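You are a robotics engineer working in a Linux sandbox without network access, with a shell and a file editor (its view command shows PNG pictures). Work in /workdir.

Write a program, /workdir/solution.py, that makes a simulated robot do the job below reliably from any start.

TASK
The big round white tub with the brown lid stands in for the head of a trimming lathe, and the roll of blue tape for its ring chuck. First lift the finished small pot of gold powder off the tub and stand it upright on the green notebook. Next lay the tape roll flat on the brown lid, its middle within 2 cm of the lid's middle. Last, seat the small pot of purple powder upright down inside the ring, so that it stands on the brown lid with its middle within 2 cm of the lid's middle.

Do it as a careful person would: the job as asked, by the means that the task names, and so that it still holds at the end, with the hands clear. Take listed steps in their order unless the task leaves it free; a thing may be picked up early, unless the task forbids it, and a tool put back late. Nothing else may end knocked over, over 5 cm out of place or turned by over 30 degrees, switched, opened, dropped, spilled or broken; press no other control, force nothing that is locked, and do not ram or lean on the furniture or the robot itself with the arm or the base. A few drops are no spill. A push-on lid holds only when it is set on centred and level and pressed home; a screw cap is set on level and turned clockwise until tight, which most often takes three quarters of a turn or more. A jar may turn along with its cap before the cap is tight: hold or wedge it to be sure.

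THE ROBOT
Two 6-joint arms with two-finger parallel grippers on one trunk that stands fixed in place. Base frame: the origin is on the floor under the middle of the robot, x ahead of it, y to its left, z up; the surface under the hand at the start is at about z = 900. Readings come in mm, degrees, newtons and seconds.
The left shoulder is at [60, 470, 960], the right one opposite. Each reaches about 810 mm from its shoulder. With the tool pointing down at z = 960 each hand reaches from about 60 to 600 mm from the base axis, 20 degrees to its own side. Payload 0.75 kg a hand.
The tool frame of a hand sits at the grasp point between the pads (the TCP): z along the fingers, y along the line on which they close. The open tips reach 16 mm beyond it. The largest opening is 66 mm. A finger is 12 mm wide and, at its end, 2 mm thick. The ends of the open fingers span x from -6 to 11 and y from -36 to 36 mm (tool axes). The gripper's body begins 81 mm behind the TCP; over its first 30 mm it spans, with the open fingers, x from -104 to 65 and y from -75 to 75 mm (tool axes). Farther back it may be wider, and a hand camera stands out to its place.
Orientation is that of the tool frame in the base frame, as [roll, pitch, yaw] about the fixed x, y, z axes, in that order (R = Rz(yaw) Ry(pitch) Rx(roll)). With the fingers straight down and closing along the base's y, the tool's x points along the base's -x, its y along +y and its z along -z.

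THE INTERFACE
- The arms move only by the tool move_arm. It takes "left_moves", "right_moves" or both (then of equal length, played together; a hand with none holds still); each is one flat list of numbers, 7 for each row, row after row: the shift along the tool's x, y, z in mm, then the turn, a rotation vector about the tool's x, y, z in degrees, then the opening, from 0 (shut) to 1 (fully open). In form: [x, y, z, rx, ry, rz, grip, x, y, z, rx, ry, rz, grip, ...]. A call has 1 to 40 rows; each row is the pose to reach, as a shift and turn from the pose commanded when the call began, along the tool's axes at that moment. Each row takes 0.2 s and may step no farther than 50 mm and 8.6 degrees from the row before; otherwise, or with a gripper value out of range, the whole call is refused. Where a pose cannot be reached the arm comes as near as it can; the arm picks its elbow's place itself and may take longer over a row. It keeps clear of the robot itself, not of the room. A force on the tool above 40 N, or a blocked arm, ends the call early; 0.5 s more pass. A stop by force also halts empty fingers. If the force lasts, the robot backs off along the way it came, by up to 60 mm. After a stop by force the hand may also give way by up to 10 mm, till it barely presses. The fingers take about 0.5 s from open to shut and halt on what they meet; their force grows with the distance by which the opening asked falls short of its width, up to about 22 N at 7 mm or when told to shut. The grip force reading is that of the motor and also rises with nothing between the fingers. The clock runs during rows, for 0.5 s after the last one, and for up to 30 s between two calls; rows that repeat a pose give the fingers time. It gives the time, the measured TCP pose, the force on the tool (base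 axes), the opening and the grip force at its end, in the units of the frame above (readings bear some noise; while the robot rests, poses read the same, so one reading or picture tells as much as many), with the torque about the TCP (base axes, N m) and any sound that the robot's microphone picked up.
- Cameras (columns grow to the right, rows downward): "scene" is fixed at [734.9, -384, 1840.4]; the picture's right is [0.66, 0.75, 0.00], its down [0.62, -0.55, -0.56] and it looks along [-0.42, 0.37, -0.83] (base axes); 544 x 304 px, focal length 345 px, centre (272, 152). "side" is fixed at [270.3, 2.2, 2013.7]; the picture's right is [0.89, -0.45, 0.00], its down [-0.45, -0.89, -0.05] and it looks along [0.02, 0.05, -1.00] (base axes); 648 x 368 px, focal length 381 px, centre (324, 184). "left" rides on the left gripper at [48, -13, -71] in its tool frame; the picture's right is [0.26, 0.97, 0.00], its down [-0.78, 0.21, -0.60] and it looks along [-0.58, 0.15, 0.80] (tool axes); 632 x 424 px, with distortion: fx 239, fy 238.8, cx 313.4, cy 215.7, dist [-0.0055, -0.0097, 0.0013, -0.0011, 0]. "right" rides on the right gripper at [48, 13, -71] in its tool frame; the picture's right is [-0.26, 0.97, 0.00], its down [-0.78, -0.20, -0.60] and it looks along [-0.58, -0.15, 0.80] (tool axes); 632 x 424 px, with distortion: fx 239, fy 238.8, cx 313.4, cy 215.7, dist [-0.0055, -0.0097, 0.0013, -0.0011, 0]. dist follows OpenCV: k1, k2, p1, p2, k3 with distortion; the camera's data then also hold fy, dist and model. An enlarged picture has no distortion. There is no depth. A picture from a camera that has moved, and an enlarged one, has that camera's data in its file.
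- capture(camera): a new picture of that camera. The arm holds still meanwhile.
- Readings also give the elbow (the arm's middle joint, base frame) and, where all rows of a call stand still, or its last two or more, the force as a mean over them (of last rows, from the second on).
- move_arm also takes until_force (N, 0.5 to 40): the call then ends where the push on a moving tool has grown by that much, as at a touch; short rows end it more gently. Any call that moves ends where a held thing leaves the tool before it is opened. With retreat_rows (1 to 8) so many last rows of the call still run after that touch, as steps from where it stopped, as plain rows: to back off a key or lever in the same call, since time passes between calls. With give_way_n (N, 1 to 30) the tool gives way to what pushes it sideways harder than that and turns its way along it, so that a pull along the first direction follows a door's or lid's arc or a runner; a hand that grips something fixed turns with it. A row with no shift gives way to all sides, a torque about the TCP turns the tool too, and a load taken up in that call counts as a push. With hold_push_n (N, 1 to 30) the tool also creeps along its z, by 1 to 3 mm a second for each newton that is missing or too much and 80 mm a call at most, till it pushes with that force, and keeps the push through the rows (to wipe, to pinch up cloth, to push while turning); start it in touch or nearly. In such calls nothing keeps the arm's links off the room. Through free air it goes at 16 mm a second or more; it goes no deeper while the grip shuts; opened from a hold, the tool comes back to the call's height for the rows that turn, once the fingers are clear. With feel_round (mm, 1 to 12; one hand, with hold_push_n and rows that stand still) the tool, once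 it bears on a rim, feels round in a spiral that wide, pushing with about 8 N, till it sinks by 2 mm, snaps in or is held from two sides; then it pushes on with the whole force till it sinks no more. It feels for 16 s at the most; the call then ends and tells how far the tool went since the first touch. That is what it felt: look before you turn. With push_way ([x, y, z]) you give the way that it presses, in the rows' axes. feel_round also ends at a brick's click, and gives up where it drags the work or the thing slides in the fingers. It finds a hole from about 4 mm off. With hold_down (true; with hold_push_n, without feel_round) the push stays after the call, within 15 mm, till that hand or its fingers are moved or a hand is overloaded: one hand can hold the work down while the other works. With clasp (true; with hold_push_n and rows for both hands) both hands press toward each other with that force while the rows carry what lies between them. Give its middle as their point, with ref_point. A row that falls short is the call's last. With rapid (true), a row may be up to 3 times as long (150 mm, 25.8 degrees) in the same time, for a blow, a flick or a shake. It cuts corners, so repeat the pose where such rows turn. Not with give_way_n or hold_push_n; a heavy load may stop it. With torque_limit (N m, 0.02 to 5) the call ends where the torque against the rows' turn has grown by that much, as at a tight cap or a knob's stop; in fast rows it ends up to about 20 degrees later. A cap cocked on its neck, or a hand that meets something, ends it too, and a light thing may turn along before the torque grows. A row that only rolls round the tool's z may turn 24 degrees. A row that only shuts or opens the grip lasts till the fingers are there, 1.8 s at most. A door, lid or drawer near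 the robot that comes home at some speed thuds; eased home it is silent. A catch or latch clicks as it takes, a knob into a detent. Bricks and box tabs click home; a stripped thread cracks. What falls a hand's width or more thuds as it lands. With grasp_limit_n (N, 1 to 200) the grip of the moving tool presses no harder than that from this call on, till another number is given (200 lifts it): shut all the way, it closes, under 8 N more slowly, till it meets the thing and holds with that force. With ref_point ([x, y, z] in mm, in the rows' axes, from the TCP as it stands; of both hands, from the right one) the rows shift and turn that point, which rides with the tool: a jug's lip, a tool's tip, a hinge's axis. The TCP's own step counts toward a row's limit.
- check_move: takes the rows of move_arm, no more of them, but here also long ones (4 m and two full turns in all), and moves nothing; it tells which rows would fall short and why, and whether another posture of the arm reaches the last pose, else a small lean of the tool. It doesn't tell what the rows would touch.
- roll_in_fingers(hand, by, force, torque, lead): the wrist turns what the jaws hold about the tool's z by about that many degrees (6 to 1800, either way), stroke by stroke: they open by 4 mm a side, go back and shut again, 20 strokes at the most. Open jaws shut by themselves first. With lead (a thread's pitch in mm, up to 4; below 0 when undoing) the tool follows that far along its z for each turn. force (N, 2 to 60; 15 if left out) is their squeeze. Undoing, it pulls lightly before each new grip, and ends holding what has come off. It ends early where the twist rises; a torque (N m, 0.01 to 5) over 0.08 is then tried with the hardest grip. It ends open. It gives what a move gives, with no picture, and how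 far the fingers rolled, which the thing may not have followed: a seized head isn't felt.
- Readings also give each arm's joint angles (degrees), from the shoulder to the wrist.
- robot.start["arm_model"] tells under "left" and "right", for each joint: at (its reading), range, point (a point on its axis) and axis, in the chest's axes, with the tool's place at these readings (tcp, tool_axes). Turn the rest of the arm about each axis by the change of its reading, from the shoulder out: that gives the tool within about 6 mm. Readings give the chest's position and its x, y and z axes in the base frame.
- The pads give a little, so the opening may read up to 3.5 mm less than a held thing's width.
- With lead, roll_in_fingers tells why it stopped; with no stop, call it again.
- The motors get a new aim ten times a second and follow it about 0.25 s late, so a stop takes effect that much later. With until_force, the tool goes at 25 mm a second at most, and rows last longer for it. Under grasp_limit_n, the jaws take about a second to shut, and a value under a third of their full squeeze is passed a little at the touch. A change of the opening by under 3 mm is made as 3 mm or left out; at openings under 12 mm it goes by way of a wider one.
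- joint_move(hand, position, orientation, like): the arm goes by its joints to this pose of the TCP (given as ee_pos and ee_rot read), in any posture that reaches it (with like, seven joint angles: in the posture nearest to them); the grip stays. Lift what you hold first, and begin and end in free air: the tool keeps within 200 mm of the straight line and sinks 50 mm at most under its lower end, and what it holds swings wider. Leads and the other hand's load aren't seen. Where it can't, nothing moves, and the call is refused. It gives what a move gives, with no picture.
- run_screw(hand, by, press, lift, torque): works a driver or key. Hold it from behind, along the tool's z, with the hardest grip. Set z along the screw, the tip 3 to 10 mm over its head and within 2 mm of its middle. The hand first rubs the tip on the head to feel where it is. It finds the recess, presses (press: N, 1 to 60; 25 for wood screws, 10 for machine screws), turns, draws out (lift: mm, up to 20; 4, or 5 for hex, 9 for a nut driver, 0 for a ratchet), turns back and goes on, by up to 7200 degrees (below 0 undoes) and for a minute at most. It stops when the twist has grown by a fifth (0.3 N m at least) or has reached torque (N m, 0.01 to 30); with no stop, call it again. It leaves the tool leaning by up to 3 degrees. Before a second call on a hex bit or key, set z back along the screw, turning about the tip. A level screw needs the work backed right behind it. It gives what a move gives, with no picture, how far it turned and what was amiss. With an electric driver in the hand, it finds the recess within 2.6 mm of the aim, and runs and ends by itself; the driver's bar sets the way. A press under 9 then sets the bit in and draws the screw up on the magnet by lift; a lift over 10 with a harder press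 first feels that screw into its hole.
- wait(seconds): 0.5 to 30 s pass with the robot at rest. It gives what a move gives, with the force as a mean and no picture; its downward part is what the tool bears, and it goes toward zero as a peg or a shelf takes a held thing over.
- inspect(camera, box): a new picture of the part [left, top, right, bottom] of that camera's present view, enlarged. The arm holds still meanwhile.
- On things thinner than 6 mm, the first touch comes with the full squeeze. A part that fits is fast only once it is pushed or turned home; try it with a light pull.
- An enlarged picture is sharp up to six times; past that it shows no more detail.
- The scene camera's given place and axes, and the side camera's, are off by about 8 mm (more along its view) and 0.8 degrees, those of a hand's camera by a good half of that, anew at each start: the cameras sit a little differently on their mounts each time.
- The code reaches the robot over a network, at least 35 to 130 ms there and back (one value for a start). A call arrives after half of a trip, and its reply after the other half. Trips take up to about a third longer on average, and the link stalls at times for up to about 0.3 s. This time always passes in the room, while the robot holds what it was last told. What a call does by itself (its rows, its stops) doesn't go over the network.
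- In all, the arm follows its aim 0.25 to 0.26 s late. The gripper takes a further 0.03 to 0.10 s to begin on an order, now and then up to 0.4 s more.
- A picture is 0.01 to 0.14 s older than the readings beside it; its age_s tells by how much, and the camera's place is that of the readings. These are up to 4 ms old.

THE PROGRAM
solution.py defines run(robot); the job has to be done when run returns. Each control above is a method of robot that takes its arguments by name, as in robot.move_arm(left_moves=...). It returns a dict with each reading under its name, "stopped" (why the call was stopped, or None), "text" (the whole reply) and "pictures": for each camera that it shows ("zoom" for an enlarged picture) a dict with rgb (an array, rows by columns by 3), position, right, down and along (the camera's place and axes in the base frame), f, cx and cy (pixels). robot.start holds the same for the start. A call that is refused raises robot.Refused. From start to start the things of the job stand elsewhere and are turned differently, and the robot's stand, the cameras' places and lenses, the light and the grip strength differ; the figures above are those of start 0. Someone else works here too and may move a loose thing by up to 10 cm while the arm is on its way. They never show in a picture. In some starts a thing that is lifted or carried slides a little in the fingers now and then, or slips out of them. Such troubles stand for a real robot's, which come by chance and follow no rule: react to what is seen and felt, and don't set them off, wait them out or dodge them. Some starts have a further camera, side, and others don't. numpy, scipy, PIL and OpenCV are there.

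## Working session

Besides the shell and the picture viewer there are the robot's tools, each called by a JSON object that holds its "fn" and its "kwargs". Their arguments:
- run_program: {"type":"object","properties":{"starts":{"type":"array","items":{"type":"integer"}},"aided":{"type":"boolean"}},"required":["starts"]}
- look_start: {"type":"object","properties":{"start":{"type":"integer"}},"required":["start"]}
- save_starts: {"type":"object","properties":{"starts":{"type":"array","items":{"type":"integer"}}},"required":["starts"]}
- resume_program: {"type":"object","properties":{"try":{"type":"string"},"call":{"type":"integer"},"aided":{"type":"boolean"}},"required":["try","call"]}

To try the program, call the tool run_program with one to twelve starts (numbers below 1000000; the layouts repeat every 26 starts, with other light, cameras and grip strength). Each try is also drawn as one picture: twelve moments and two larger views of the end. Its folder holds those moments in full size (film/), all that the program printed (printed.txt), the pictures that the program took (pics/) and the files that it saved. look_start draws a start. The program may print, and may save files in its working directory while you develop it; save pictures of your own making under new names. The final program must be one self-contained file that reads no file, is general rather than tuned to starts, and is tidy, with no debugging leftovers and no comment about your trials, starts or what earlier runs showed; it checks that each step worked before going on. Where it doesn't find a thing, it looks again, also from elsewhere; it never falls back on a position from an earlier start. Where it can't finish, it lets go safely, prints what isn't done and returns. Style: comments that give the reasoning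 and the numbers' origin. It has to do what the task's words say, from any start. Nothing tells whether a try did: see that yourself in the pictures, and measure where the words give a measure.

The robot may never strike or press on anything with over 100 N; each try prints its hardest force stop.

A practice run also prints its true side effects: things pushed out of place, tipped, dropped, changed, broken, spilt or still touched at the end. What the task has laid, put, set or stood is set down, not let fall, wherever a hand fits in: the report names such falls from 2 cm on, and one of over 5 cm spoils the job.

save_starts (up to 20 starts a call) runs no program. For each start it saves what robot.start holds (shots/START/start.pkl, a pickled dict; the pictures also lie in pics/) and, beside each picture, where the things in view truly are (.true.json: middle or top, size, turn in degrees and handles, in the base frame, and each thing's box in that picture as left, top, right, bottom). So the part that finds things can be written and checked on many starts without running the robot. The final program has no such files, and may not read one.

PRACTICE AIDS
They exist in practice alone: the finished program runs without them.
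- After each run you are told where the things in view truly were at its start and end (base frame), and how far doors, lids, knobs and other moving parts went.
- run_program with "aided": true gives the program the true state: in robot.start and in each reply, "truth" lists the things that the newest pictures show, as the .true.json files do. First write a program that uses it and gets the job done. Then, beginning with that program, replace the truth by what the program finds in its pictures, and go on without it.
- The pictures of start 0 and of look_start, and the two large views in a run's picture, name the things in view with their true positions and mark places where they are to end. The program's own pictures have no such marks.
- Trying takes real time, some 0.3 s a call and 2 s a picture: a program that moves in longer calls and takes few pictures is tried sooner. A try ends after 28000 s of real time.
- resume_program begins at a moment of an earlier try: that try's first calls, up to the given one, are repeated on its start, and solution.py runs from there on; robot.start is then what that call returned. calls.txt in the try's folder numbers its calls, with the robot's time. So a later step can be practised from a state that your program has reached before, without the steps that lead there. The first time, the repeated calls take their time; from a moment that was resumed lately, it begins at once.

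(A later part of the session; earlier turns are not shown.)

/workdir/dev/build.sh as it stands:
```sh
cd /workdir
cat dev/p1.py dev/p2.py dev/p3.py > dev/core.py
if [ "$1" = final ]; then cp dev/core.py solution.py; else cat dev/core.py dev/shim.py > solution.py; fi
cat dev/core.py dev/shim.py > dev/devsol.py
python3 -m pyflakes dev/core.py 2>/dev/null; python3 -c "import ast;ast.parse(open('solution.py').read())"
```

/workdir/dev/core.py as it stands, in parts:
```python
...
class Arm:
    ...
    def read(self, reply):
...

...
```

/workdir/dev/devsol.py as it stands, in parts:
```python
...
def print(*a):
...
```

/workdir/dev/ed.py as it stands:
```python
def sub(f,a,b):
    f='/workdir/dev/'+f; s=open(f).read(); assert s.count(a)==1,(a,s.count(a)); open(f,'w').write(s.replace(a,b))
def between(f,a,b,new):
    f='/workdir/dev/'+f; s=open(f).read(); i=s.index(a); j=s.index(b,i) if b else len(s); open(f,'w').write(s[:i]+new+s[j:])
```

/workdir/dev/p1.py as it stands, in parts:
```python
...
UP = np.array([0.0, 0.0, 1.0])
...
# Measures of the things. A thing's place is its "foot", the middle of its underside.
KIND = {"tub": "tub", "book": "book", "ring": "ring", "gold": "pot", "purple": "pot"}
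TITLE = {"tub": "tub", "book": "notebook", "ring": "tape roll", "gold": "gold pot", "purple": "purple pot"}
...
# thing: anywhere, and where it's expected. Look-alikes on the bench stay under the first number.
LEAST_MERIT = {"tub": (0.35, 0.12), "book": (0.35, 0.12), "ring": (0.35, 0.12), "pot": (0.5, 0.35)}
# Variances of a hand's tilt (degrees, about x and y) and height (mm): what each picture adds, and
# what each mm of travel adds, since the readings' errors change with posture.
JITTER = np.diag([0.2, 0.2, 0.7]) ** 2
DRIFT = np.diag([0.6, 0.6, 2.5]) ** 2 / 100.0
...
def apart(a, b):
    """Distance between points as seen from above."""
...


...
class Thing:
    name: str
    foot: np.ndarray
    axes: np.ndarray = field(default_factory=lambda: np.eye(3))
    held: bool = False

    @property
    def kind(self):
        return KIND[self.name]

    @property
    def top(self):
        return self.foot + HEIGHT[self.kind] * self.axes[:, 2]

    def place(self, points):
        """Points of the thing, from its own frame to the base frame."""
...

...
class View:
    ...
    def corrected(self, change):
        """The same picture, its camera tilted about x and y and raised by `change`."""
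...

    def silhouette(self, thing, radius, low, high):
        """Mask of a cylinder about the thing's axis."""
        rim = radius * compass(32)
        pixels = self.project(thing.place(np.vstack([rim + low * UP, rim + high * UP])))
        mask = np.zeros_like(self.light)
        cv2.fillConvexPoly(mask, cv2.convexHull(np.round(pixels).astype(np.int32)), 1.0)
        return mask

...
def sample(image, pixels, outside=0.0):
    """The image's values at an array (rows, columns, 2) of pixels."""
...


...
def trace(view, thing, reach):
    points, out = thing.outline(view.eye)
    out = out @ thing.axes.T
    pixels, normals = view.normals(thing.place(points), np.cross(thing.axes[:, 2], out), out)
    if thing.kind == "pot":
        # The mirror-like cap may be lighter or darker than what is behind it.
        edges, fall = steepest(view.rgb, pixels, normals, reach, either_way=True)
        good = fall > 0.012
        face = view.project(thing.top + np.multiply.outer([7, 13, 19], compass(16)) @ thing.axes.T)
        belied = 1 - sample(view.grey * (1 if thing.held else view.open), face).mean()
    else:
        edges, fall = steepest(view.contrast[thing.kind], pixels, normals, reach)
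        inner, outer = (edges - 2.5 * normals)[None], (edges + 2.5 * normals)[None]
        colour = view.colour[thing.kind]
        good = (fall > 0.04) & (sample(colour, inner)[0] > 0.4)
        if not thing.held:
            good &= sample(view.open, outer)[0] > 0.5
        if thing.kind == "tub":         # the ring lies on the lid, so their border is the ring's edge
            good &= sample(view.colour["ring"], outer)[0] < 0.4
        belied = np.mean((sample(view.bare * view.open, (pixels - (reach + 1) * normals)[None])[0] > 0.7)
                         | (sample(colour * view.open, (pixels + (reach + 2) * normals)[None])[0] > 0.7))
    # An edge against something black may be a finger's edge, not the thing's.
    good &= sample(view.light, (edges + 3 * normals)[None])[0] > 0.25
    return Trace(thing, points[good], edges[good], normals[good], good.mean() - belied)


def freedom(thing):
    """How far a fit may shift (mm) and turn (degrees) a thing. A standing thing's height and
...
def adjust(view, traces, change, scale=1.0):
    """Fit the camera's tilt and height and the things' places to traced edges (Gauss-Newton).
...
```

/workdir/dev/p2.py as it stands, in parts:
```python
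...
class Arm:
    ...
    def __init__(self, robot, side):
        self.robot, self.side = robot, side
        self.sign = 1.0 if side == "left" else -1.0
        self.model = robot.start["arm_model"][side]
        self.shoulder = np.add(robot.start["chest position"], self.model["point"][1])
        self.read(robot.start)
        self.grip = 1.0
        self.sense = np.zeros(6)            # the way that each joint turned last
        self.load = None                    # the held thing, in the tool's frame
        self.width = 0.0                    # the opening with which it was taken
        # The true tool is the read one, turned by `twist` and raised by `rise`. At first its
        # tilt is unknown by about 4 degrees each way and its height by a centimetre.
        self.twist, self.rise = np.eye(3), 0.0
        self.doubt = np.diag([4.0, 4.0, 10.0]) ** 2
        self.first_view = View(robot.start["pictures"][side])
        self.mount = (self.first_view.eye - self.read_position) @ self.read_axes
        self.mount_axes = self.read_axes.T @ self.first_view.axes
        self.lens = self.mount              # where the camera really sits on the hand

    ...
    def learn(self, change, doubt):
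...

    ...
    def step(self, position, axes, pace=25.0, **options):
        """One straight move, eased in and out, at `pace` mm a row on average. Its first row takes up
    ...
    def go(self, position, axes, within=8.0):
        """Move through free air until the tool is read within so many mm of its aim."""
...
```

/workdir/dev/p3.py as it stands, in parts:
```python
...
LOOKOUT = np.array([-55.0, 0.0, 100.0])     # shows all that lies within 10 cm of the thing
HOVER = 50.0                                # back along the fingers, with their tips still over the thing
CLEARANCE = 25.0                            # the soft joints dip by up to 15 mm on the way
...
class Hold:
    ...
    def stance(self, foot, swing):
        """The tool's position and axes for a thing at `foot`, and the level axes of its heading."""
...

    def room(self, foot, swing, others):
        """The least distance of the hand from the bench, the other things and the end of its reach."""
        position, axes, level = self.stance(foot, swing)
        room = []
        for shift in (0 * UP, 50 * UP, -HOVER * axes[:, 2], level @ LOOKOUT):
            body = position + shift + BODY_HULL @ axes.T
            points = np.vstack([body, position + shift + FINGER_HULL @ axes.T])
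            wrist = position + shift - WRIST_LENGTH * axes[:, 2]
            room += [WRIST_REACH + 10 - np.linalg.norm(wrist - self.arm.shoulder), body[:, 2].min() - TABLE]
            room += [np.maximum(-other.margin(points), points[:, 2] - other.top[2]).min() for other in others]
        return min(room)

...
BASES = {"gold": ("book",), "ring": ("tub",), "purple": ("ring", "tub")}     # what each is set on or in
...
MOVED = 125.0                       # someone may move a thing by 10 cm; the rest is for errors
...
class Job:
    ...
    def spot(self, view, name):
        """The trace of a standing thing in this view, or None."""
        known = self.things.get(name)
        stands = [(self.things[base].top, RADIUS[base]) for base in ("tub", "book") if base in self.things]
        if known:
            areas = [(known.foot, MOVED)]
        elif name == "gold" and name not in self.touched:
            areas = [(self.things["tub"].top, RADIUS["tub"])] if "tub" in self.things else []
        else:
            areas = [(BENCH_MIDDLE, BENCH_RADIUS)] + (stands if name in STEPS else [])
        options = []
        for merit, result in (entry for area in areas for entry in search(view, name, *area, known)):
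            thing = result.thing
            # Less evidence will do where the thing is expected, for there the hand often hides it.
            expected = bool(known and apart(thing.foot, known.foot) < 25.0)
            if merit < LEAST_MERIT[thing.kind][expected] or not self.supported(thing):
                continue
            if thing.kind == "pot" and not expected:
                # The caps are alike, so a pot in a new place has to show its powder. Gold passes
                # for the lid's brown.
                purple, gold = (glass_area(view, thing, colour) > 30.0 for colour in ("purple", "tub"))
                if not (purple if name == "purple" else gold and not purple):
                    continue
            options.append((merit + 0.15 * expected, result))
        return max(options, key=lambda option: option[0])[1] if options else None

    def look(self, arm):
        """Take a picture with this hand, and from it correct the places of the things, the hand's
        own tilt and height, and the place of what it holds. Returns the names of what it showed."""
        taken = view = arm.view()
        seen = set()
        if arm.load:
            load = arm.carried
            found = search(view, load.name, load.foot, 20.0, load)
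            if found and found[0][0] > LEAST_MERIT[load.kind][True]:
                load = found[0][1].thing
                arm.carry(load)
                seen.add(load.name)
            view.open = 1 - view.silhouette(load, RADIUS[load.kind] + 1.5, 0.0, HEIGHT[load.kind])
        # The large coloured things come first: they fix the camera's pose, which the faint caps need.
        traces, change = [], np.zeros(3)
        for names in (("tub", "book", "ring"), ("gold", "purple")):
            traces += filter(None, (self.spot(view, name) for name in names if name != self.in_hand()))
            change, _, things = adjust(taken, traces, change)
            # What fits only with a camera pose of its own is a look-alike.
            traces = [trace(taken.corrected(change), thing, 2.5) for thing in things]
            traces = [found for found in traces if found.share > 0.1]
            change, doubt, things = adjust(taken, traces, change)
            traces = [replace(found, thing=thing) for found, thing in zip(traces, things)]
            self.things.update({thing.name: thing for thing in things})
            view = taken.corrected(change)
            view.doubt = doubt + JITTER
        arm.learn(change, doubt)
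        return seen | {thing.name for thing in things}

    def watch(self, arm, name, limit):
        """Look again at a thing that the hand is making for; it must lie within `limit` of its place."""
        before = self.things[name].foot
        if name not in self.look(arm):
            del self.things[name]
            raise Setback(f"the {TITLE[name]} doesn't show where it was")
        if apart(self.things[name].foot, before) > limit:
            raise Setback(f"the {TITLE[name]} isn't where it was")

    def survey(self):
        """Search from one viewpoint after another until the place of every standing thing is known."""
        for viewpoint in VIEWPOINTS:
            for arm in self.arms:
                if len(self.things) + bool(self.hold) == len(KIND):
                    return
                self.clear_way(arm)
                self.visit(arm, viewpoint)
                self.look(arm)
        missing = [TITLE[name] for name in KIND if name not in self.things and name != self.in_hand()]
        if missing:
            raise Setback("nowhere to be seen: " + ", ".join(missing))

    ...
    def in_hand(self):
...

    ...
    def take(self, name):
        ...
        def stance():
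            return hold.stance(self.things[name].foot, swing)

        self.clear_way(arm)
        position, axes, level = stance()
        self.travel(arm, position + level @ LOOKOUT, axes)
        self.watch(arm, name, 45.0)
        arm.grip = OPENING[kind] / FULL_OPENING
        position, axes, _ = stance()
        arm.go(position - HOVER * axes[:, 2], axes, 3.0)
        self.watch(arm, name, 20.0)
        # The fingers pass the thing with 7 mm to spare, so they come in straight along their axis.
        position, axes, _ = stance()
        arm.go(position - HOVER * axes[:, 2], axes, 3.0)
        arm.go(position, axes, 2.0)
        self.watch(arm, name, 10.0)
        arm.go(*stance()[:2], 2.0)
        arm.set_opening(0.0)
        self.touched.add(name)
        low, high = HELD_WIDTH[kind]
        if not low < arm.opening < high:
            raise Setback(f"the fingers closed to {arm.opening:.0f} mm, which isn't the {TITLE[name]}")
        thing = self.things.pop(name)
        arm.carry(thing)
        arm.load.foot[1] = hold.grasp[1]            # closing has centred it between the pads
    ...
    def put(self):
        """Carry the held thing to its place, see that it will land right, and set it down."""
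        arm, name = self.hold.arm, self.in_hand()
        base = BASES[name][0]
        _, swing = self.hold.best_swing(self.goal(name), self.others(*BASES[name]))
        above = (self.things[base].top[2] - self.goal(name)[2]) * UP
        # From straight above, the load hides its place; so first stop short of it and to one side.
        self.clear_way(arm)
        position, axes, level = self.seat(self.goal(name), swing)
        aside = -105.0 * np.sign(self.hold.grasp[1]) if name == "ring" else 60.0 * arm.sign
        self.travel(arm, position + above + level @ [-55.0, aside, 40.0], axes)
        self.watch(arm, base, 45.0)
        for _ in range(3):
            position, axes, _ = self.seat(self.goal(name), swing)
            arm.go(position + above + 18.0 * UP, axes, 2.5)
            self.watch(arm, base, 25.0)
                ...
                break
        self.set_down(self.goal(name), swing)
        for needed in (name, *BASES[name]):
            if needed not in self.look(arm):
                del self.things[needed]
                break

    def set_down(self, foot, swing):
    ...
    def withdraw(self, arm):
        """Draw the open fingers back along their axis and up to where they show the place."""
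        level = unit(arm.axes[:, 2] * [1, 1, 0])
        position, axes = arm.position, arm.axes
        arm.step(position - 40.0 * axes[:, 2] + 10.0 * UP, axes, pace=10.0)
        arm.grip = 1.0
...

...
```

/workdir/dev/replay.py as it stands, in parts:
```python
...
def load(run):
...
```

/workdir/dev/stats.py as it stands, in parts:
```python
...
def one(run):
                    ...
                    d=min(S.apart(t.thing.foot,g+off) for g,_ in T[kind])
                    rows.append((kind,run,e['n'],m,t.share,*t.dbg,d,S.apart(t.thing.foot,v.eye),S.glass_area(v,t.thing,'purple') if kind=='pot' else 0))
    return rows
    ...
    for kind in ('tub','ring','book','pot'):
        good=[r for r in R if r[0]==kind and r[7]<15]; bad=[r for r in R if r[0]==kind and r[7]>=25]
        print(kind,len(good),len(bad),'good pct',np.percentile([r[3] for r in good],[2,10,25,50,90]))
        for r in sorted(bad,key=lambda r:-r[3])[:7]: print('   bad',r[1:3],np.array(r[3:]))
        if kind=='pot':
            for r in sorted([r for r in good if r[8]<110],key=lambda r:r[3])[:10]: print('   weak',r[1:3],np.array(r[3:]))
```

{"fn": "run_program", "kwargs": {"starts": [2,3,4,5,6,7], "aided": true}}

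```text
start 2: the program ran to its end; ended at 188 s after 115 calls; force stops 0; side effects: none; picture: runs/006_start2/film.png
truly, at the start (base frame, mm): small mica jar middle [410.0, 50.0, 1030.0], turned -90.0 degrees; notebook middle [367.0, -210.0, 906.0], turned 75.0 degrees; masking tape middle [386.0, 344.0, 912.0], turned -177.0 degrees; shea butter tub middle [410.0, 50.0, 955.0], turned -90.0 degrees; small mica jar middle [300.0, 170.0, 920.0], turned 90.0 degrees; jar lid middle [410.0, 50.0, 1047.0], turned -90.0 degrees; jar lid middle [300.0, 170.0, 937.0], turned 90.0 degrees; blue piping bag middle [613.0, 117.0, 914.0]; leaf nozzle middle [669.0, 267.0, 910.0], turned 67.0 degrees
truly, at the end (base frame, mm): small mica jar middle [368.0, -205.0, 933.0], turned -104.0 degrees; notebook middle [367.0, -210.0, 906.0], turned 75.0 degrees; masking tape middle [410.0, 48.0, 1022.0], turned 154.0 degrees; shea butter tub middle [410.0, 50.0, 955.0], turned -90.0 degrees; small mica jar middle [410.0, 48.0, 1030.0], turned 92.0 degrees; jar lid middle [368.0, -205.0, 950.0], turned -104.0 degrees; teaspoon middle [430.0, -620.0, 907.0], turned -15.0 degrees; tare key middle [612.0, -449.0, 935.0], slid to -0.0 (shut 0.0, open 2.0); silicone spatula middle [387.0, -730.0, 904.0], turned -6.0 degrees; jar lid middle [410.0, 48.0, 1047.0], turned 92.0 degrees; star nozzle middle [619.0, -260.0, 909.0], turned -163.0 degrees; lifting ribbon middle [690.0, 374.0, 924.0], its own corners [[717.0, 329.0, 979.0], [751.0, 356.0, 979.0], [626.0, 429.0, 900.0], [608.0, 390.0, 900.0]], 74% lying open; soap raspberry middle [718.0, 313.0, 984.0], turned -51.0 degrees
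truly, parts that move: tare key slides from 0 (shut) to 2 (open) mm: -0 at the start, -0 to -0 on the way, -0 at the end; yellow clip bar turns from 0 (shut) to 60 (open) degrees: 52 at the start, 52 to 52 on the way, 52 at the end; top left unit drawer slides from 0 (shut) to 475 (open) mm: 0 at the start, 0 to 0 on the way, 0 at the end
Setback: the notebook isn't where it was.
Setback: the tape roll doesn't show where it was.
Done.
calls 115 pics 34 clock 188.3

start 3: the program ran to its end; ended at 198 s after 115 calls; force stops 0; side effects: none; picture: runs/006_start3/film.png
truly, at the start (base frame, mm): small mica jar middle [460.0, -50.0, 1030.0], turned -90.0 degrees; notebook middle [464.0, -220.0, 906.0], turned 92.0 degrees; masking tape middle [517.0, 112.0, 912.0], turned -98.0 degrees; shea butter tub middle [460.0, -50.0, 955.0], turned -90.0 degrees; small mica jar middle [350.0, 70.0, 920.0], turned 90.0 degrees; jar lid middle [350.0, 70.0, 937.0], turned 90.0 degrees; jar lid middle [460.0, -50.0, 1047.0], turned -90.0 degrees
truly, at the end (base frame, mm): small mica jar middle [464.0, -218.0, 933.0], turned -104.0 degrees; notebook middle [464.0, -220.0, 906.0], turned 92.0 degrees; masking tape middle [461.0, -50.0, 1022.0], turned -113.0 degrees; shea butter tub middle [460.0, -50.0, 955.0], turned -90.0 degrees; small mica jar middle [461.0, -50.0, 1030.0], turned 75.0 degrees; jar lid middle [464.0, -218.0, 950.0], turned -104.0 degrees; tare key middle [662.0, -549.0, 935.0], slid to -0.0 (shut 0.0, open 2.0); teaspoon middle [480.0, -720.0, 907.0], turned -15.0 degrees; jar lid middle [461.0, -50.0, 1047.0], turned 75.0 degrees; star nozzle middle [669.0, -360.0, 909.0], turned -163.0 degrees; spare soap raspberry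 middle [638.0, 614.0, 910.0], turned -50.0 degrees
truly, parts that move: tare key slides from 0 (shut) to 2 (open) mm: -0 at the start, -0 to -0 on the way, -0 at the end; top left unit drawer slides from 0 (shut) to 475 (open) mm: 0 at the start, 0 to 0 on the way, 0 at the end; yellow clip bar turns from 0 (shut) to 60 (open) degrees: 52 at the start, 52 to 52 on the way, 52 at the end
Done.
calls 115 pics 30 clock 197.8

start 4: the program ran to its end; ended at 185 s after 116 calls; force stops 0; side effects: none; picture: runs/006_start4/film.png
truly, at the start (base frame, mm): small mica jar middle [460.0, 50.0, 1030.0], turned -90.0 degrees; notebook middle [460.0, -242.0, 906.0], turned -142.0 degrees; masking tape middle [359.0, 287.0, 912.0], turned -145.0 degrees; shea butter tub middle [460.0, 50.0, 955.0], turned -90.0 degrees; small mica jar middle [350.0, 170.0, 920.0], turned 90.0 degrees; jar lid middle [350.0, 170.0, 937.0], turned 90.0 degrees; jar lid middle [460.0, 50.0, 1047.0], turned -90.0 degrees; blue piping bag middle [663.0, 117.0, 914.0]
truly, at the end (base frame, mm): small mica jar middle [457.0, -244.0, 933.0], turned -113.0 degrees; notebook middle [460.0, -242.0, 906.0], turned -142.0 degrees; masking tape middle [461.0, 49.0, 1022.0], turned -172.0 degrees; shea butter tub middle [460.0, 50.0, 955.0], turned -90.0 degrees; small mica jar middle [462.0, 51.0, 1030.0], turned 89.0 degrees; jar lid middle [457.0, -244.0, 950.0], turned -113.0 degrees; teaspoon middle [480.0, -620.0, 907.0], turned -15.0 degrees; silicone spatula middle [438.0, -730.0, 904.0], turned -6.0 degrees; tare key middle [662.0, -449.0, 935.0], slid to -0.0 (shut 0.0, open 2.0); jar lid middle [462.0, 51.0, 1047.0], turned 89.0 degrees
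truly, parts that move: tare key slides from 0 (shut) to 2 (open) mm: -0 at the start, -0 to -0 on the way, -0 at the end; yellow clip bar turns from 0 (shut) to 60 (open) degrees: 52 at the start, 52 to 52 on the way, 52 at the end; yellow clip hook turns from 0 (shut) to 20 (open) degrees: -0 at the start, -0 to -0 on the way, -0 at the end; top left unit drawer slides from 0 (shut) to 475 (open) mm: 0 at the start, 0 to 0 on the way, 0 at the end
Setback: the tape roll isn't where it was.
Setback: the tub isn't where it was.
Done.
calls 116 pics 35 clock 185.3

start 5: the program ran to its end; ended at 159 s after 102 calls; force stops 0; side effects: none; picture: runs/006_start5/film.png
truly, at the start (base frame, mm): small mica jar middle [410.0, 0.0, 1030.0], turned -90.0 degrees; notebook middle [387.0, -270.0, 906.0], turned 129.0 degrees; masking tape middle [378.0, 291.0, 912.0], turned 79.0 degrees; shea butter tub middle [410.0, 0.0, 955.0], turned -90.0 degrees; small mica jar middle [300.0, 120.0, 920.0], turned 90.0 degrees; jar lid middle [410.0, 0.0, 1047.0], turned -90.0 degrees; jar lid middle [300.0, 120.0, 937.0], turned 90.0 degrees; blue piping bag middle [613.0, 67.0, 914.0]
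truly, at the end (base frame, mm): small mica jar middle [384.0, -266.0, 933.0], turned -110.0 degrees; notebook middle [387.0, -270.0, 906.0], turned 129.0 degrees; masking tape middle [408.0, -1.0, 1022.0], turned 54.0 degrees; shea butter tub middle [410.0, 0.0, 955.0], turned -90.0 degrees; small mica jar middle [408.0, -1.0, 1030.0], turned 94.0 degrees; jar lid middle [384.0, -266.0, 950.0], turned -110.0 degrees; teaspoon middle [430.0, -670.0, 907.0], turned -15.0 degrees; tare key middle [612.0, -499.0, 935.0], slid to -0.0 (shut 0.0, open 2.0); star nozzle middle [619.0, -310.0, 909.0], turned -163.0 degrees; silicone spatula middle [387.0, -780.0, 904.0], turned -6.0 degrees
truly, parts that move: tare key slides from 0 (shut) to 2 (open) mm: -0 at the start, -0 to -0 on the way, -0 at the end; yellow clip bar turns from 0 (shut) to 60 (open) degrees: 52 at the start, 52 to 52 on the way, 52 at the end; top left unit drawer slides from 0 (shut) to 475 (open) mm: 0 at the start, 0 to 0 on the way, 0 at the end
Done.
calls 102 pics 30 clock 158.8

start 6: the program ran to its end; ended at 155 s after 96 calls; force stops 0; side effects: none; picture: runs/006_start6/film.png
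truly, at the start (base frame, mm): small mica jar middle [410.0, 0.0, 1030.0], turned -90.0 degrees; notebook middle [351.0, -223.0, 906.0], turned 15.0 degrees; masking tape middle [328.0, 311.0, 912.0], turned 124.0 degrees; shea butter tub middle [410.0, 0.0, 955.0], turned -90.0 degrees; small mica jar middle [300.0, 120.0, 920.0], turned 90.0 degrees; jar lid middle [410.0, 0.0, 1047.0], turned -90.0 degrees; jar lid middle [300.0, 120.0, 937.0], turned 90.0 degrees; blue piping bag middle [613.0, 67.0, 914.0]; leaf nozzle middle [669.0, 217.0, 910.0], turned 67.0 degrees
truly, at the end (base frame, mm): small mica jar middle [354.0, -222.0, 933.0], turned -102.0 degrees; notebook middle [351.0, -223.0, 906.0], turned 15.0 degrees; masking tape middle [411.0, -3.0, 1022.0], turned 97.0 degrees; shea butter tub middle [410.0, 0.0, 955.0], turned -90.0 degrees; small mica jar middle [410.0, -1.0, 1030.0], turned 94.0 degrees; jar lid middle [354.0, -222.0, 950.0], turned -102.0 degrees; teaspoon middle [430.0, -670.0, 907.0], turned -15.0 degrees; tare key middle [612.0, -499.0, 935.0], slid to -0.0 (shut 0.0, open 2.0); star nozzle middle [619.0, -310.0, 909.0], turned -163.0 degrees; spare soap raspberry middle [588.0, 664.0, 910.0], turned -50.0 degrees; silicone spatula middle [388.0, -780.0, 904.0], turned -6.0 degrees
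truly, parts that move: tare key slides from 0 (shut) to 2 (open) mm: -0 at the start, -0 to -0 on the way, -0 at the end; yellow clip bar turns from 0 (shut) to 60 (open) degrees: 52 at the start, 52 to 52 on the way, 52 at the end; top left unit drawer slides from 0 (shut) to 475 (open) mm: 0 at the start, 0 to 0 on the way, 0 at the end; left bench cupboard door turns from 0 (shut) to 108 (open) degrees: 0 at the start, 0 to 0 on the way, 0 at the end
Done.
calls 96 pics 28 clock 154.6

start 7: the program ran to its end; ended at 197 s after 120 calls; force stops 0; side effects: none; picture: runs/006_start7/film.png
truly, at the start (base frame, mm): small mica jar middle [410.0, 0.0, 1030.0], turned -90.0 degrees; notebook middle [400.0, -196.0, 906.0], turned 99.0 degrees; masking tape middle [431.0, 334.0, 912.0], turned 13.0 degrees; shea butter tub middle [410.0, 0.0, 955.0], turned -90.0 degrees; small mica jar middle [300.0, 120.0, 920.0], turned 90.0 degrees; jar lid middle [410.0, 0.0, 1047.0], turned -90.0 degrees; jar lid middle [300.0, 120.0, 937.0], turned 90.0 degrees; blue piping bag middle [613.0, 67.0, 914.0]
truly, at the end (base frame, mm): small mica jar middle [400.0, -195.0, 933.0], turned -105.0 degrees; notebook middle [400.0, -196.0, 906.0], turned 99.0 degrees; masking tape middle [412.0, -2.0, 1022.0], turned -79.0 degrees; shea butter tub middle [410.0, 0.0, 955.0], turned -90.0 degrees; small mica jar middle [412.0, -3.0, 1030.0], turned 94.0 degrees; jar lid middle [400.0, -195.0, 950.0], turned -105.0 degrees; teaspoon middle [430.0, -670.0, 907.0], turned -15.0 degrees; tare key middle [612.0, -499.0, 935.0], slid to -0.0 (shut 0.0, open 2.0); star nozzle middle [619.0, -310.0, 909.0], turned -163.0 degrees; spare soap raspberry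 middle [588.0, 664.0, 910.0], turned -50.0 degrees; silicone spatula middle [387.0, -780.0, 904.0], turned -6.0 degrees; spare soap raspberry middle [580.0, 720.0, 910.0], turned -90.0 degrees; lifting ribbon middle [690.0, 324.0, 924.0], its own corners [[717.0, 279.0, 979.0], [751.0, 306.0, 979.0], [626.0, 379.0, 900.0], [608.0, 340.0, 900.0]], 74% lying open
truly, parts that move: tare key slides from 0 (shut) to 2 (open) mm: -0 at the start, -0 to -0 on the way, -0 at the end; yellow clip bar turns from 0 (shut) to 60 (open) degrees: 52 at the start, 52 to 52 on the way, 52 at the end
   [52] STOPPED stopped in row 8 (left hand): the held thing left the tool; the commanded pose is now the measured one
Setback: the tape roll has slipped out of the fingers.
Setback: the tape roll isn't where it was.
Done.
calls 120 pics 35 clock 197.3
```

```bash
cd /workdir; cat > dev/tr.py <<'E'
import sys,re,glob
# context around setbacks in trace.txt, compacted
for run in sys.argv[2:]:
    for d in sorted(glob.glob(f'/workdir/runs/{run}*')):
        L=open(d+'/trace.txt').read().split('\n'); k=int(sys.argv[1])
        keep=set(range(len(L))) if k<0 else {j for i,l in enumerate(L) if l.startswith(('Setback','Trace')) for j in range(i-k,i+k)}
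        if keep: print('==',d[-20:])
        for i in sorted(keep):
            if 0<=i<len(L): print(re.sub(r' +',' ',re.sub(r' tw\[.*?\]| sd\[.*?\]| rot\[.*','',L[i])).replace('[ ','[')[:220])
E
python3 dev/tr.py 3 006; grep -c " go " runs/006*/trace.txt
cat > dev/moves.py <<'E'
import sys,glob,pickle,numpy as np
# true displacement of things between pictures while not held (aided runs)
np.set_printoptions(precision=0,suppress=True)
for run in sys.argv[1:]:
  for d in sorted(glob.glob(f'/workdir/runs/{run}*')):
    D=pickle.load(open(d+'/log.pkl','rb')); last={}
    for i,(k,kw,e) in enumerate([('s',{},D['start'])]+D['log']):
        if e.get('stopped'): print(d[-14:],i,'STOP',e['stopped'][:60])
        if k not in('s','capture'): continue
        for t in e.get('truth') or []:
            if t['name'] in('notebook','shea butter tub','masking tape','small mica jar'):
                c=np.array(t['centre']); n=t['name']
                if t['tilt']>8: print(d[-14:],i,n,'tilt',t['tilt'],c)
                if abs(t['foot_top_z'][0]-900)<1:
                    if n in last and np.linalg.norm(c-last[n])>4: print(d[-14:],i,n,last[n],'->',c)
                    last[n]=c
E
python3 dev/moves.py 005 006
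```

```text
== kdir/runs/006_start2
[24|p7] 52s look r [406.5 41.3 1047.2] rise 3.8 tub(-1,-7) ring(17,-5) gold(-1,-7)
 [26] grip 0 -> 48.8 at [408.6 42.1 1049.1]
[30|p8] 64s look r [350. -404.5 990.4] rise 4.0 book(9,-4) gold*(-4,-3,-2;t1) load[-24.8 -0.4 31.3] tilt 0.5 w48.8
Setback: the notebook isn't where it was.
[34|p9] 70s look r [334.1 -281.6 997.3] rise 5.8 book(2,-8) gold*(-3,-7,-1;t0) load[-24.9 -0.3 31.3] tilt 0.4 w48.8
[37|p10] 74s look r [363.8 -217.6 969.3] rise 4.8 book(-2,-6) gold*(-3,-9,2;t1) load[-24.4 0.4 28.7] tilt 0.8 w48.8
[46|p13] 85s look r [305. -227.2 1050.8] rise 6.3 tub(13,-15) book(-3,-8) gold(-4,-11)
 plan ring: left [-2. 47. 20.] lean 32.0 swing 25.0
[50|p14] 93s look l [336. 372.9 1023.2] rise 13.5
Setback: the tape roll doesn't show where it was.
[54|p15] 100s look l [269.8 271.4 1168.9] rise 11.3 ring(-25,-26)
 plan ring: left [-2. 47. 20.] lean 32.0 swing 25.0
== kdir/runs/006_start4
 plan ring: left [-2. 47. 20.] lean 32.0 swing 25.0
[48|p14] 87s look l [266.5 336.4 1014.3] rise -2.1 ring(3,2) purple(6,1)
[51|p15] 90s look l [332.9 336.8 965.1] rise -1.8 ring(1,-1) purple(3,-2)
Setback: the tape roll isn't where it was.
 plan ring: left [-2. 47. 20.] lean 32.0 swing 25.0
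[56|p16] 98s look l [369.7 349.9 1022. ] rise -1.1 ring(2,0)
[61|p18] 104s look l [422.3 357.4 919.2] rise -1.5 ring(1,-4)
 [63] grip 0 -> 19.2 at [421.5 353.1 922. ]
[66|p19] 113s look l [336.5 35.2 1071.8] rise -2.3 tub(-1,2) book(10,0) ring*(1,-3,2;t1) gold(12,-1) purple(-5,-3) load[-9.5 45.8 18.8] tilt 1.5 w19.2
Setback: the tub isn't where it was.
[68|p20] 116s look l [385.6 11.2 1071.7] rise -1.2 tub(-3,1) book(7,2) ring*(1,-3,1;t0) gold(9,1) load[-9.4 45.7 18.8] tilt 0.4 w19.2
[71|p21] 120s look l [469.7 96.4 1049.9] rise -0.1 tub(1,-3) book(10,-5) ring*(0,-4,3;t1) load[-9.4 45.9 19.2] tilt 1.0 w19.2
== kdir/runs/006_start7
[50|p16] 89s look l [417.8 380.9 918.9] rise 0.2 ring(-1,1)
 [51] grip 0 -> 19.6 at [417.3 380.2 918.5]
 [52] STOPPED stopped in row 8 (left hand): the held thing left the tool; the commanded pose is now the measured one
Setback: the tape roll has slipped out of the fingers.
 [53] grip 66 -> 66.0 at [423.9 378.8 1054.9]
[58|p17] 103s look l [267.6 268.9 1170.7] rise 1.0 tub(-5,-2) book(-6,3) ring(-3,-1) gold(-7,-0) purple(-4,-2)
 plan ring: left [-2. 47. 20.] lean 32.0 swing 25.0
[61|p18] 108s look l [399.9 406.1 1021.1] rise 0.9 ring(-3,0)
[63|p19] 111s look l [425.2 417.4 963.5] rise 0.3 ring(-2,1)
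Setback: the tape roll isn't where it was.
 plan ring: left [-2. 47. 20.] lean 32.0 swing 25.0
[69|p20] 120s look l [388.6 470.8 1023. ] rise 1.1 ring(-2,0)
runs/006_start2/trace.txt:0
runs/006_start3/trace.txt:0
runs/006_start4/trace.txt:1
runs/006_start5/trace.txt:0
runs/006_start6/trace.txt:2
runs/006_start7/trace.txt:1
uns/006_start4 51 masking tape [359. 287. 912.] -> [429. 312. 912.]
uns/006_start7 52 STOP stopped in row 8 (left hand): the held thing left the tool; 
uns/006_start7 58 masking tape [431. 334. 912.] -> [470. 381. 912.]
uns/006_start7 63 masking tape [470. 381. 912.] -> [463. 455. 912.]
```

```bash
cd /workdir; sed -n '3,8p;19,27p' runs/006_start2/trace.txt | cut -c1-200; grep -E "p1[3-8]\]" runs/006_start4/trace.txt | cut -c1-200; python3 dev/replay.py 006_start2:3,7,14,15,16 006_start4:16
```

```text
[10|p3] 29s look l [ 267.4  271.9 1189.3] tw[-1.7 -4.2 -1.4] rise 13.5 sd[0.1 0.7 1.7] book(43,-141) ring(-29,-32) purple(-23,-44)
[13|p4] 36s look r [ 265.5 -275.  1180.2] tw[-3.3  1.8 -2.7] rise 5.5 sd[0.4 0.4 3.2] tub(5,-8) ring(18,-3) gold(6,-7) purple(10,-2)
   plan gold: right [-1.5  0.  39. ] lean 44.0 swing 25.0
[15|p5] 40s look r [ 370.1   14.7 1148.3] tw[-3.6  1.5 -3. ] rise 4.4 sd[0.2 0.6 0.9] tub(-2,-7) ring(11,-4) gold(-2,-8)
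[19|p6] 45s look r [ 374.9   23.4 1084.6] tw[-3.8  1.6 -3.1] rise 4.3 sd[0.1 0.4 0.5] tub(-1,-9) ring(16,-6) gold(-1,-9)
[24|p7] 52s look r [ 406.5   41.3 1047.2] tw[-3.9  1.6 -3.2] rise 3.8 sd[0.1 0.4 0.2] tub(-1,-7) ring(17,-5) gold(-1,-7)
[50|p14] 93s look l [ 336.   372.9 1023.2] tw[-1.7 -4.2 -1.4] rise 13.5 sd[1.1 1.3 5. ]
Setback: the tape roll doesn't show where it was.
[54|p15] 100s look l [ 269.8  271.4 1168.9] tw[-0.4 -3.6 -0.4] rise 11.3 sd[1.1 1.1 2.5] ring(-25,-26)
   plan ring: left [-2. 47. 20.] lean 32.0 swing 25.0
[58|p16] 106s look l [ 299.9  359.9 1010. ] tw[ 3.5 -1.9  2.3] rise -0.6 sd[0.6 0.5 1. ] ring(-9,-10)
[61|p17] 110s look l [340.5 375.6 961.7] tw[ 4.1 -1.3  2.8] rise -2.9 sd[0.4 0.4 0.6] ring(-7,-8)
[66|p18] 116s look l [368.6 382.6 919.2] tw[ 4.2 -1.1  2.8] rise -2.7 sd[0.2 0.2 0.3] ring(-6,-9)
   [68] grip 0 -> 19.2 at [371.2 381.3 920.7]
[71|p19] 126s look l [ 350.4    0.2 1070.3] tw[ 3.8 -1.4  2.6] rise -3.6 sd[1.  0.8 1.3] tub(-11,-8) book(-5,-9) ring*(-9,-10,9;t6) load[-7.7 46.5 21.7] tilt 5.7 w18.4
[44|p13] 78s look r [ 388.3 -235.2 1049.3] tw[ 3.3 -2.4  2.9] rise -3.1 sd[0.3 0.4 0.8] tub(-52,17) book(-11,21) gold(-13,22)
[48|p14] 87s look l [ 266.5  336.4 1014.3] tw[ 0.3 -1.7  0.2] rise -2.1 sd[0.4 0.5 1.1] ring(3,2) purple(6,1)
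[51|p15] 90s look l [332.9 336.8 965.1] tw[ 0.2 -1.4  0.2] rise -1.8 sd[0.3 0.4 0.8] ring(1,-1) purple(3,-2)
[56|p16] 98s look l [ 369.7  349.9 1022. ] tw[ 0.4 -1.6  0.3] rise -1.1 sd[0.6 0.6 1. ] ring(2,0)
[58|p17] 101s look l [395.6 353.8 963.6] tw[ 0.4 -1.2  0.3] rise -1.4 sd[0.4 0.4 0.7] ring(1,-2)
[61|p18] 104s look l [422.3 357.4 919.2] tw[ 0.3 -0.8  0.2] rise -1.5 sd[0.2 0.2 0.3] ring(1,-4)
```

View /tmp/m.png

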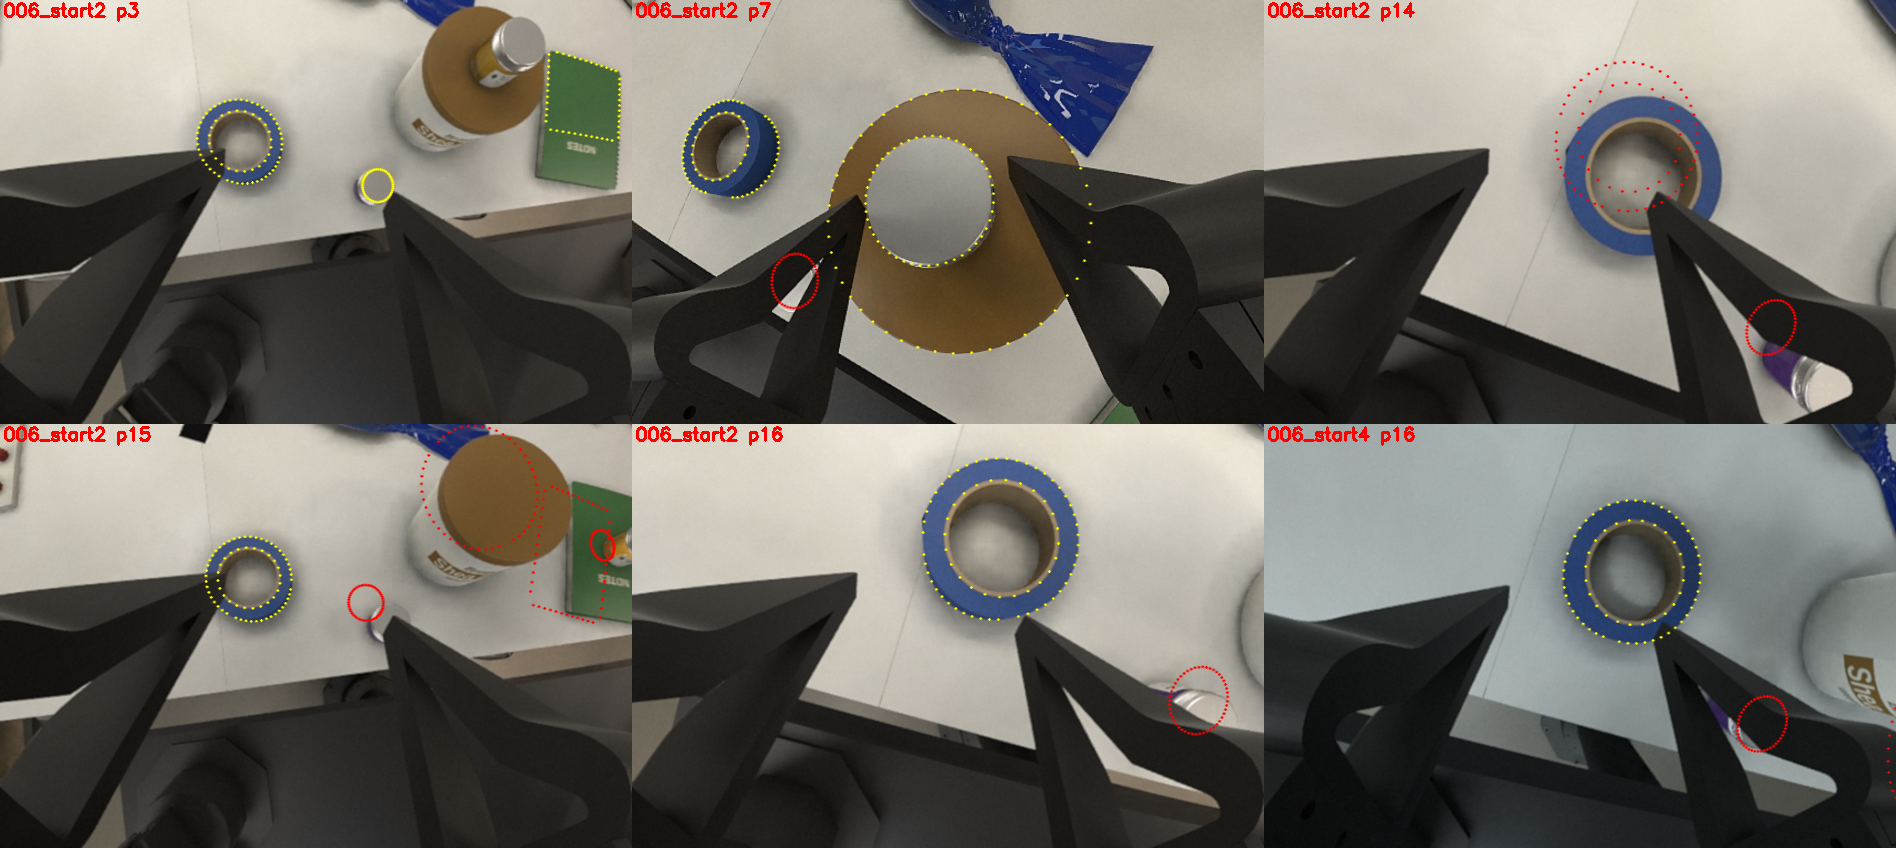

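```bash
cd /workdir; python3 - <<'E'
import sys;sys.path.insert(0,'/workdir/dev')
from ed import *
sub('p1.py','KIND = {"tub": "tub", "book": "book", "ring": "ring", "gold": "pot", "purple": "pot"}','KIND = {"ring": "ring", "tub": "tub", "book": "book", "gold": "pot", "purple": "pot"}')
sub('p1.py','''    held: bool = False
''','''    held: bool = False
    error: float = 10.0             # how far off the sighting of it may be
''')
sub('p1.py','''        belied = np.mean((sample(view.bare * view.open, (pixels - (reach + 1) * normals)[None])[0] > 0.7)
                         | (sample(colour * view.open, (pixels + (reach + 2) * normals)[None])[0] > 0.7))
    # An edge against something black may be a finger's edge, not the thing's.
    good &= sample(view.light, (edges + 3 * normals)[None])[0] > 0.25
''','''        # An edge against something black may be a finger's edge, not the thing's.
        good &= sample(view.light, (edges + 3 * normals)[None])[0] > 0.25
        # Bare bench within the outline may be a pot in front; the colour going on outside has no such excuse.
        belied = (np.mean(sample(view.bare * view.open, (pixels - (reach + 1) * normals)[None]) > 0.7)
                  + 2 * np.mean(sample(colour * view.open, (pixels + (reach + 2) * normals)[None]) > 0.7))
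''')
sub('p1.py','"pot": (0.5, 0.35)}','"pot": (0.55, 0.45)}')
sub('p2.py','''        self.doubt = np.diag([4.0, 4.0, 10.0]) ** 2
''','''        self.doubt = FIRST_DOUBT
''')
sub('p2.py','''        # The true tool is the read one, turned by `twist` and raised by `rise`. At first its
        # tilt is unknown by about 4 degrees each way and its height by a centimetre.
''','''        # The true tool is the read one, turned by `twist` and raised by `rise`.
''')
sub('p1.py','''JITTER = np''','''FIRST_DOUBT = np.diag([4.0, 4.0, 10.0]) ** 2
JITTER = np''')
between('p3.py','        # The large coloured things come first','    def watch(self','''        # The surest things come first: they fix the camera's pose, which the faint caps need.
        traces, change = [], np.zeros(3)
        for name in KIND:
            found = name != self.in_hand() and self.spot(view, name)
            if not found:
                continue
            # What fits only with a camera pose of its own is a look-alike.
            trial, _, things = adjust(taken, traces + [found], change)
            retraced = [trace(taken.corrected(trial), thing, 2.0) for thing in things]
            if any(new.share < 0.6 * old.share for old, new in zip(traces + [found], retraced)):
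                continue
            change, doubt, things = adjust(taken, retraced, trial)
            traces = [replace(new, thing=thing) for new, thing in zip(retraced, things)]
            self.things.update({thing.name: replace(thing, error=view.error(thing)) for thing in things})
            view = taken.corrected(change)
            view.doubt = doubt + JITTER
            seen.add(name)
        if traces:
            arm.learn(change, doubt)
        return seen

''')
sub('p1.py','''    def silhouette(self''','''    def error(self, thing):
        """How far off a thing's place may come out: the hand's own place is read to a centimetre,
        and its heading, which one picture can't tell, to 6 degrees."""
        return 10.0 + 0.1 * apart(thing.foot, self.pivot)

    def silhouette(self''')
sub('p3.py','apart(thing.foot, known.foot) < 25.0)','apart(thing.foot, known.foot) < known.error + view.error(thing))')
sub('p3.py','''HOVER = 50.0                                # back along the fingers, with their tips still over the thing''','''HOVER = np.array([0.0, 0.0, 40.0])          # leaves the fingertips 2 cm over the thing''')
sub('p3.py','for shift in (0 * UP, 50 * UP, -HOVER * axes[:, 2], level @ LOOKOUT):','for shift in (0 * UP, HOVER, level @ LOOKOUT):')
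between('p3.py','''        position, axes, _ = stance()
        arm.go(position - HOVER''','        self.watch(arm, name, 10.0)','''        position, axes, _ = stance()
        arm.go(position + HOVER, axes, 3.0)
        self.watch(arm, name, 20.0)
        # The fingers pass the thing with 7 mm to spare. They come straight down, so that an error
        # in the hand's heading takes none of that.
        position, axes, _ = stance()
        arm.go(position + HOVER, axes, 3.0)
        arm.go(position, axes, 2.0)
''')
sub('p3.py','''        """Draw the open fingers back along their axis and up to where they show the place."""''','''        """Draw the open fingers straight up, then back to where their camera shows the place."""''')
sub('p3.py','arm.step(position - 40.0 * axes[:, 2] + 10.0 * UP, axes, pace=10.0)','arm.step(position + HOVER, axes, pace=10.0)')
sub('p3.py','''        for arm in self.arms:
            if arm.load and arm.opening''','''        for arm in self.arms:
            arm.doubt = arm.doubt + FIRST_DOUBT / 4     # a wrong idea of its pose may have been to blame
            if arm.load and arm.opening''')
sub('p3.py','''        for needed in (name, *BASES[name]):
            if needed not in self.look(arm):
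                del self.things[needed]
                break
''','''        self.watch(arm, name, MOVED)
''')
sub('stats.py',"good=[r for r in R if r[0]==kind and r[7]<15];","good=list({(r[1],r[2],r[-1]):r for r in sorted(R,key=lambda r:r[3]) if r[0]==kind and r[7]<8+.1*r[8]}.values());")
sub('stats.py',"r[7]>=25]","r[7]>=20+.1*r[8]]")
sub('stats.py',"else 0))","else 0,f[1]))")
sub('stats.py',"np.array(r[3:]))\n        if kind","np.array(r[3:-1]))\n        if kind")
sub('stats.py',"[:7]","[:4]")
sub('stats.py',"[:10]: print('   weak',r[1:3],np.array(r[3:]))","[:6]: print('   weak',r[1:3],np.array(r[3:-1]))")
E
sh dev/build.sh; time python3 dev/stats.py 005_start0 005_start1 005_start2 006_start{2,3,4,5,6,7}
```

```text
tub 156 42 good pct [-0.17  0.23  0.31  0.53  0.76]
   bad ('006_start4', 8) [  0.02   0.02   1.     0.01 161.56 373.42   0.  ]
   bad ('005_start0', 29) [  0.     0.     1.     0.    56.36 339.85   0.  ]
   bad ('005_start0', 31) [  0.     0.     1.     0.    56.36 341.64   0.  ]
   bad ('005_start0', 29) [ -0.02  -0.02   1.     0.    74.28 361.73   0.  ]
ring 144 53 good pct [0.24 0.5  0.66 0.83 1.  ]
   bad ('006_start2', 3) [ 0.88  0.88  1.    0.41 41.76 91.05  0.  ]
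   bad ('006_start2', 15) [  0.87   0.87   1.     0.41  38.88 103.5    0.  ]
   bad ('005_start0', 28) [  0.01   0.01   1.     0.03 105.88 140.83   0.  ]
   bad ('006_start4', 35) [  0.01   0.01   1.     0.08 131.57 332.71   0.  ]
book 187 92 good pct [-0.08  0.22  0.4   0.65  0.95]
   bad ('006_start7', 23) [  0.34   0.34   1.     0.05  45.67 163.49   0.  ]
   bad ('006_start3', 17) [  0.31   0.31   1.     0.02  48.61 165.14   0.  ]
   bad ('005_start0', 7) [  0.3    0.3    1.     0.1   43.9  107.45   0.  ]
   bad ('006_start3', 28) [  0.29   0.29   1.     0.03  48.26 127.61   0.  ]
pot 246 818 good pct [-0.46  0.28  0.6   0.77  0.94]
   bad ('006_start4', 3) [  0.84   0.99   0.84   0.02 109.28  89.22   0.  ]
   bad ('006_start4', 3) [  0.72   0.97   0.72   0.1  108.43  71.63   0.  ]
   bad ('006_start3', 6) [  0.71   0.71   0.98   0.31  81.28 125.72   2.19]
   bad ('006_start4', 14) [  0.7    0.77   0.7    0.37 123.36  91.34   0.  ]
   weak ('006_start3', 25) [ 0.2   0.2   0.47  0.1   5.02 76.38  0.  ]
   weak ('005_start1', 22) [ 0.28  0.42  0.28  1.06  9.22 25.21  8.53]
   weak ('005_start1', 20) [ 0.4   0.64  0.4   0.09  6.4  48.14 13.2 ]
   weak ('006_start2', 25) [ 0.56  0.79  0.56  0.26  9.43 42.49  0.  ]
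   weak ('005_start0', 25) [ 0.56  0.96  0.56  0.25  3.77 52.83  0.13]
   weak ('006_start2', 23) [ 0.59  0.96  0.59  0.15  3.08 96.84  3.46]
real	2m44.224s
user	4m36.574s
sys	0m2.774s
```

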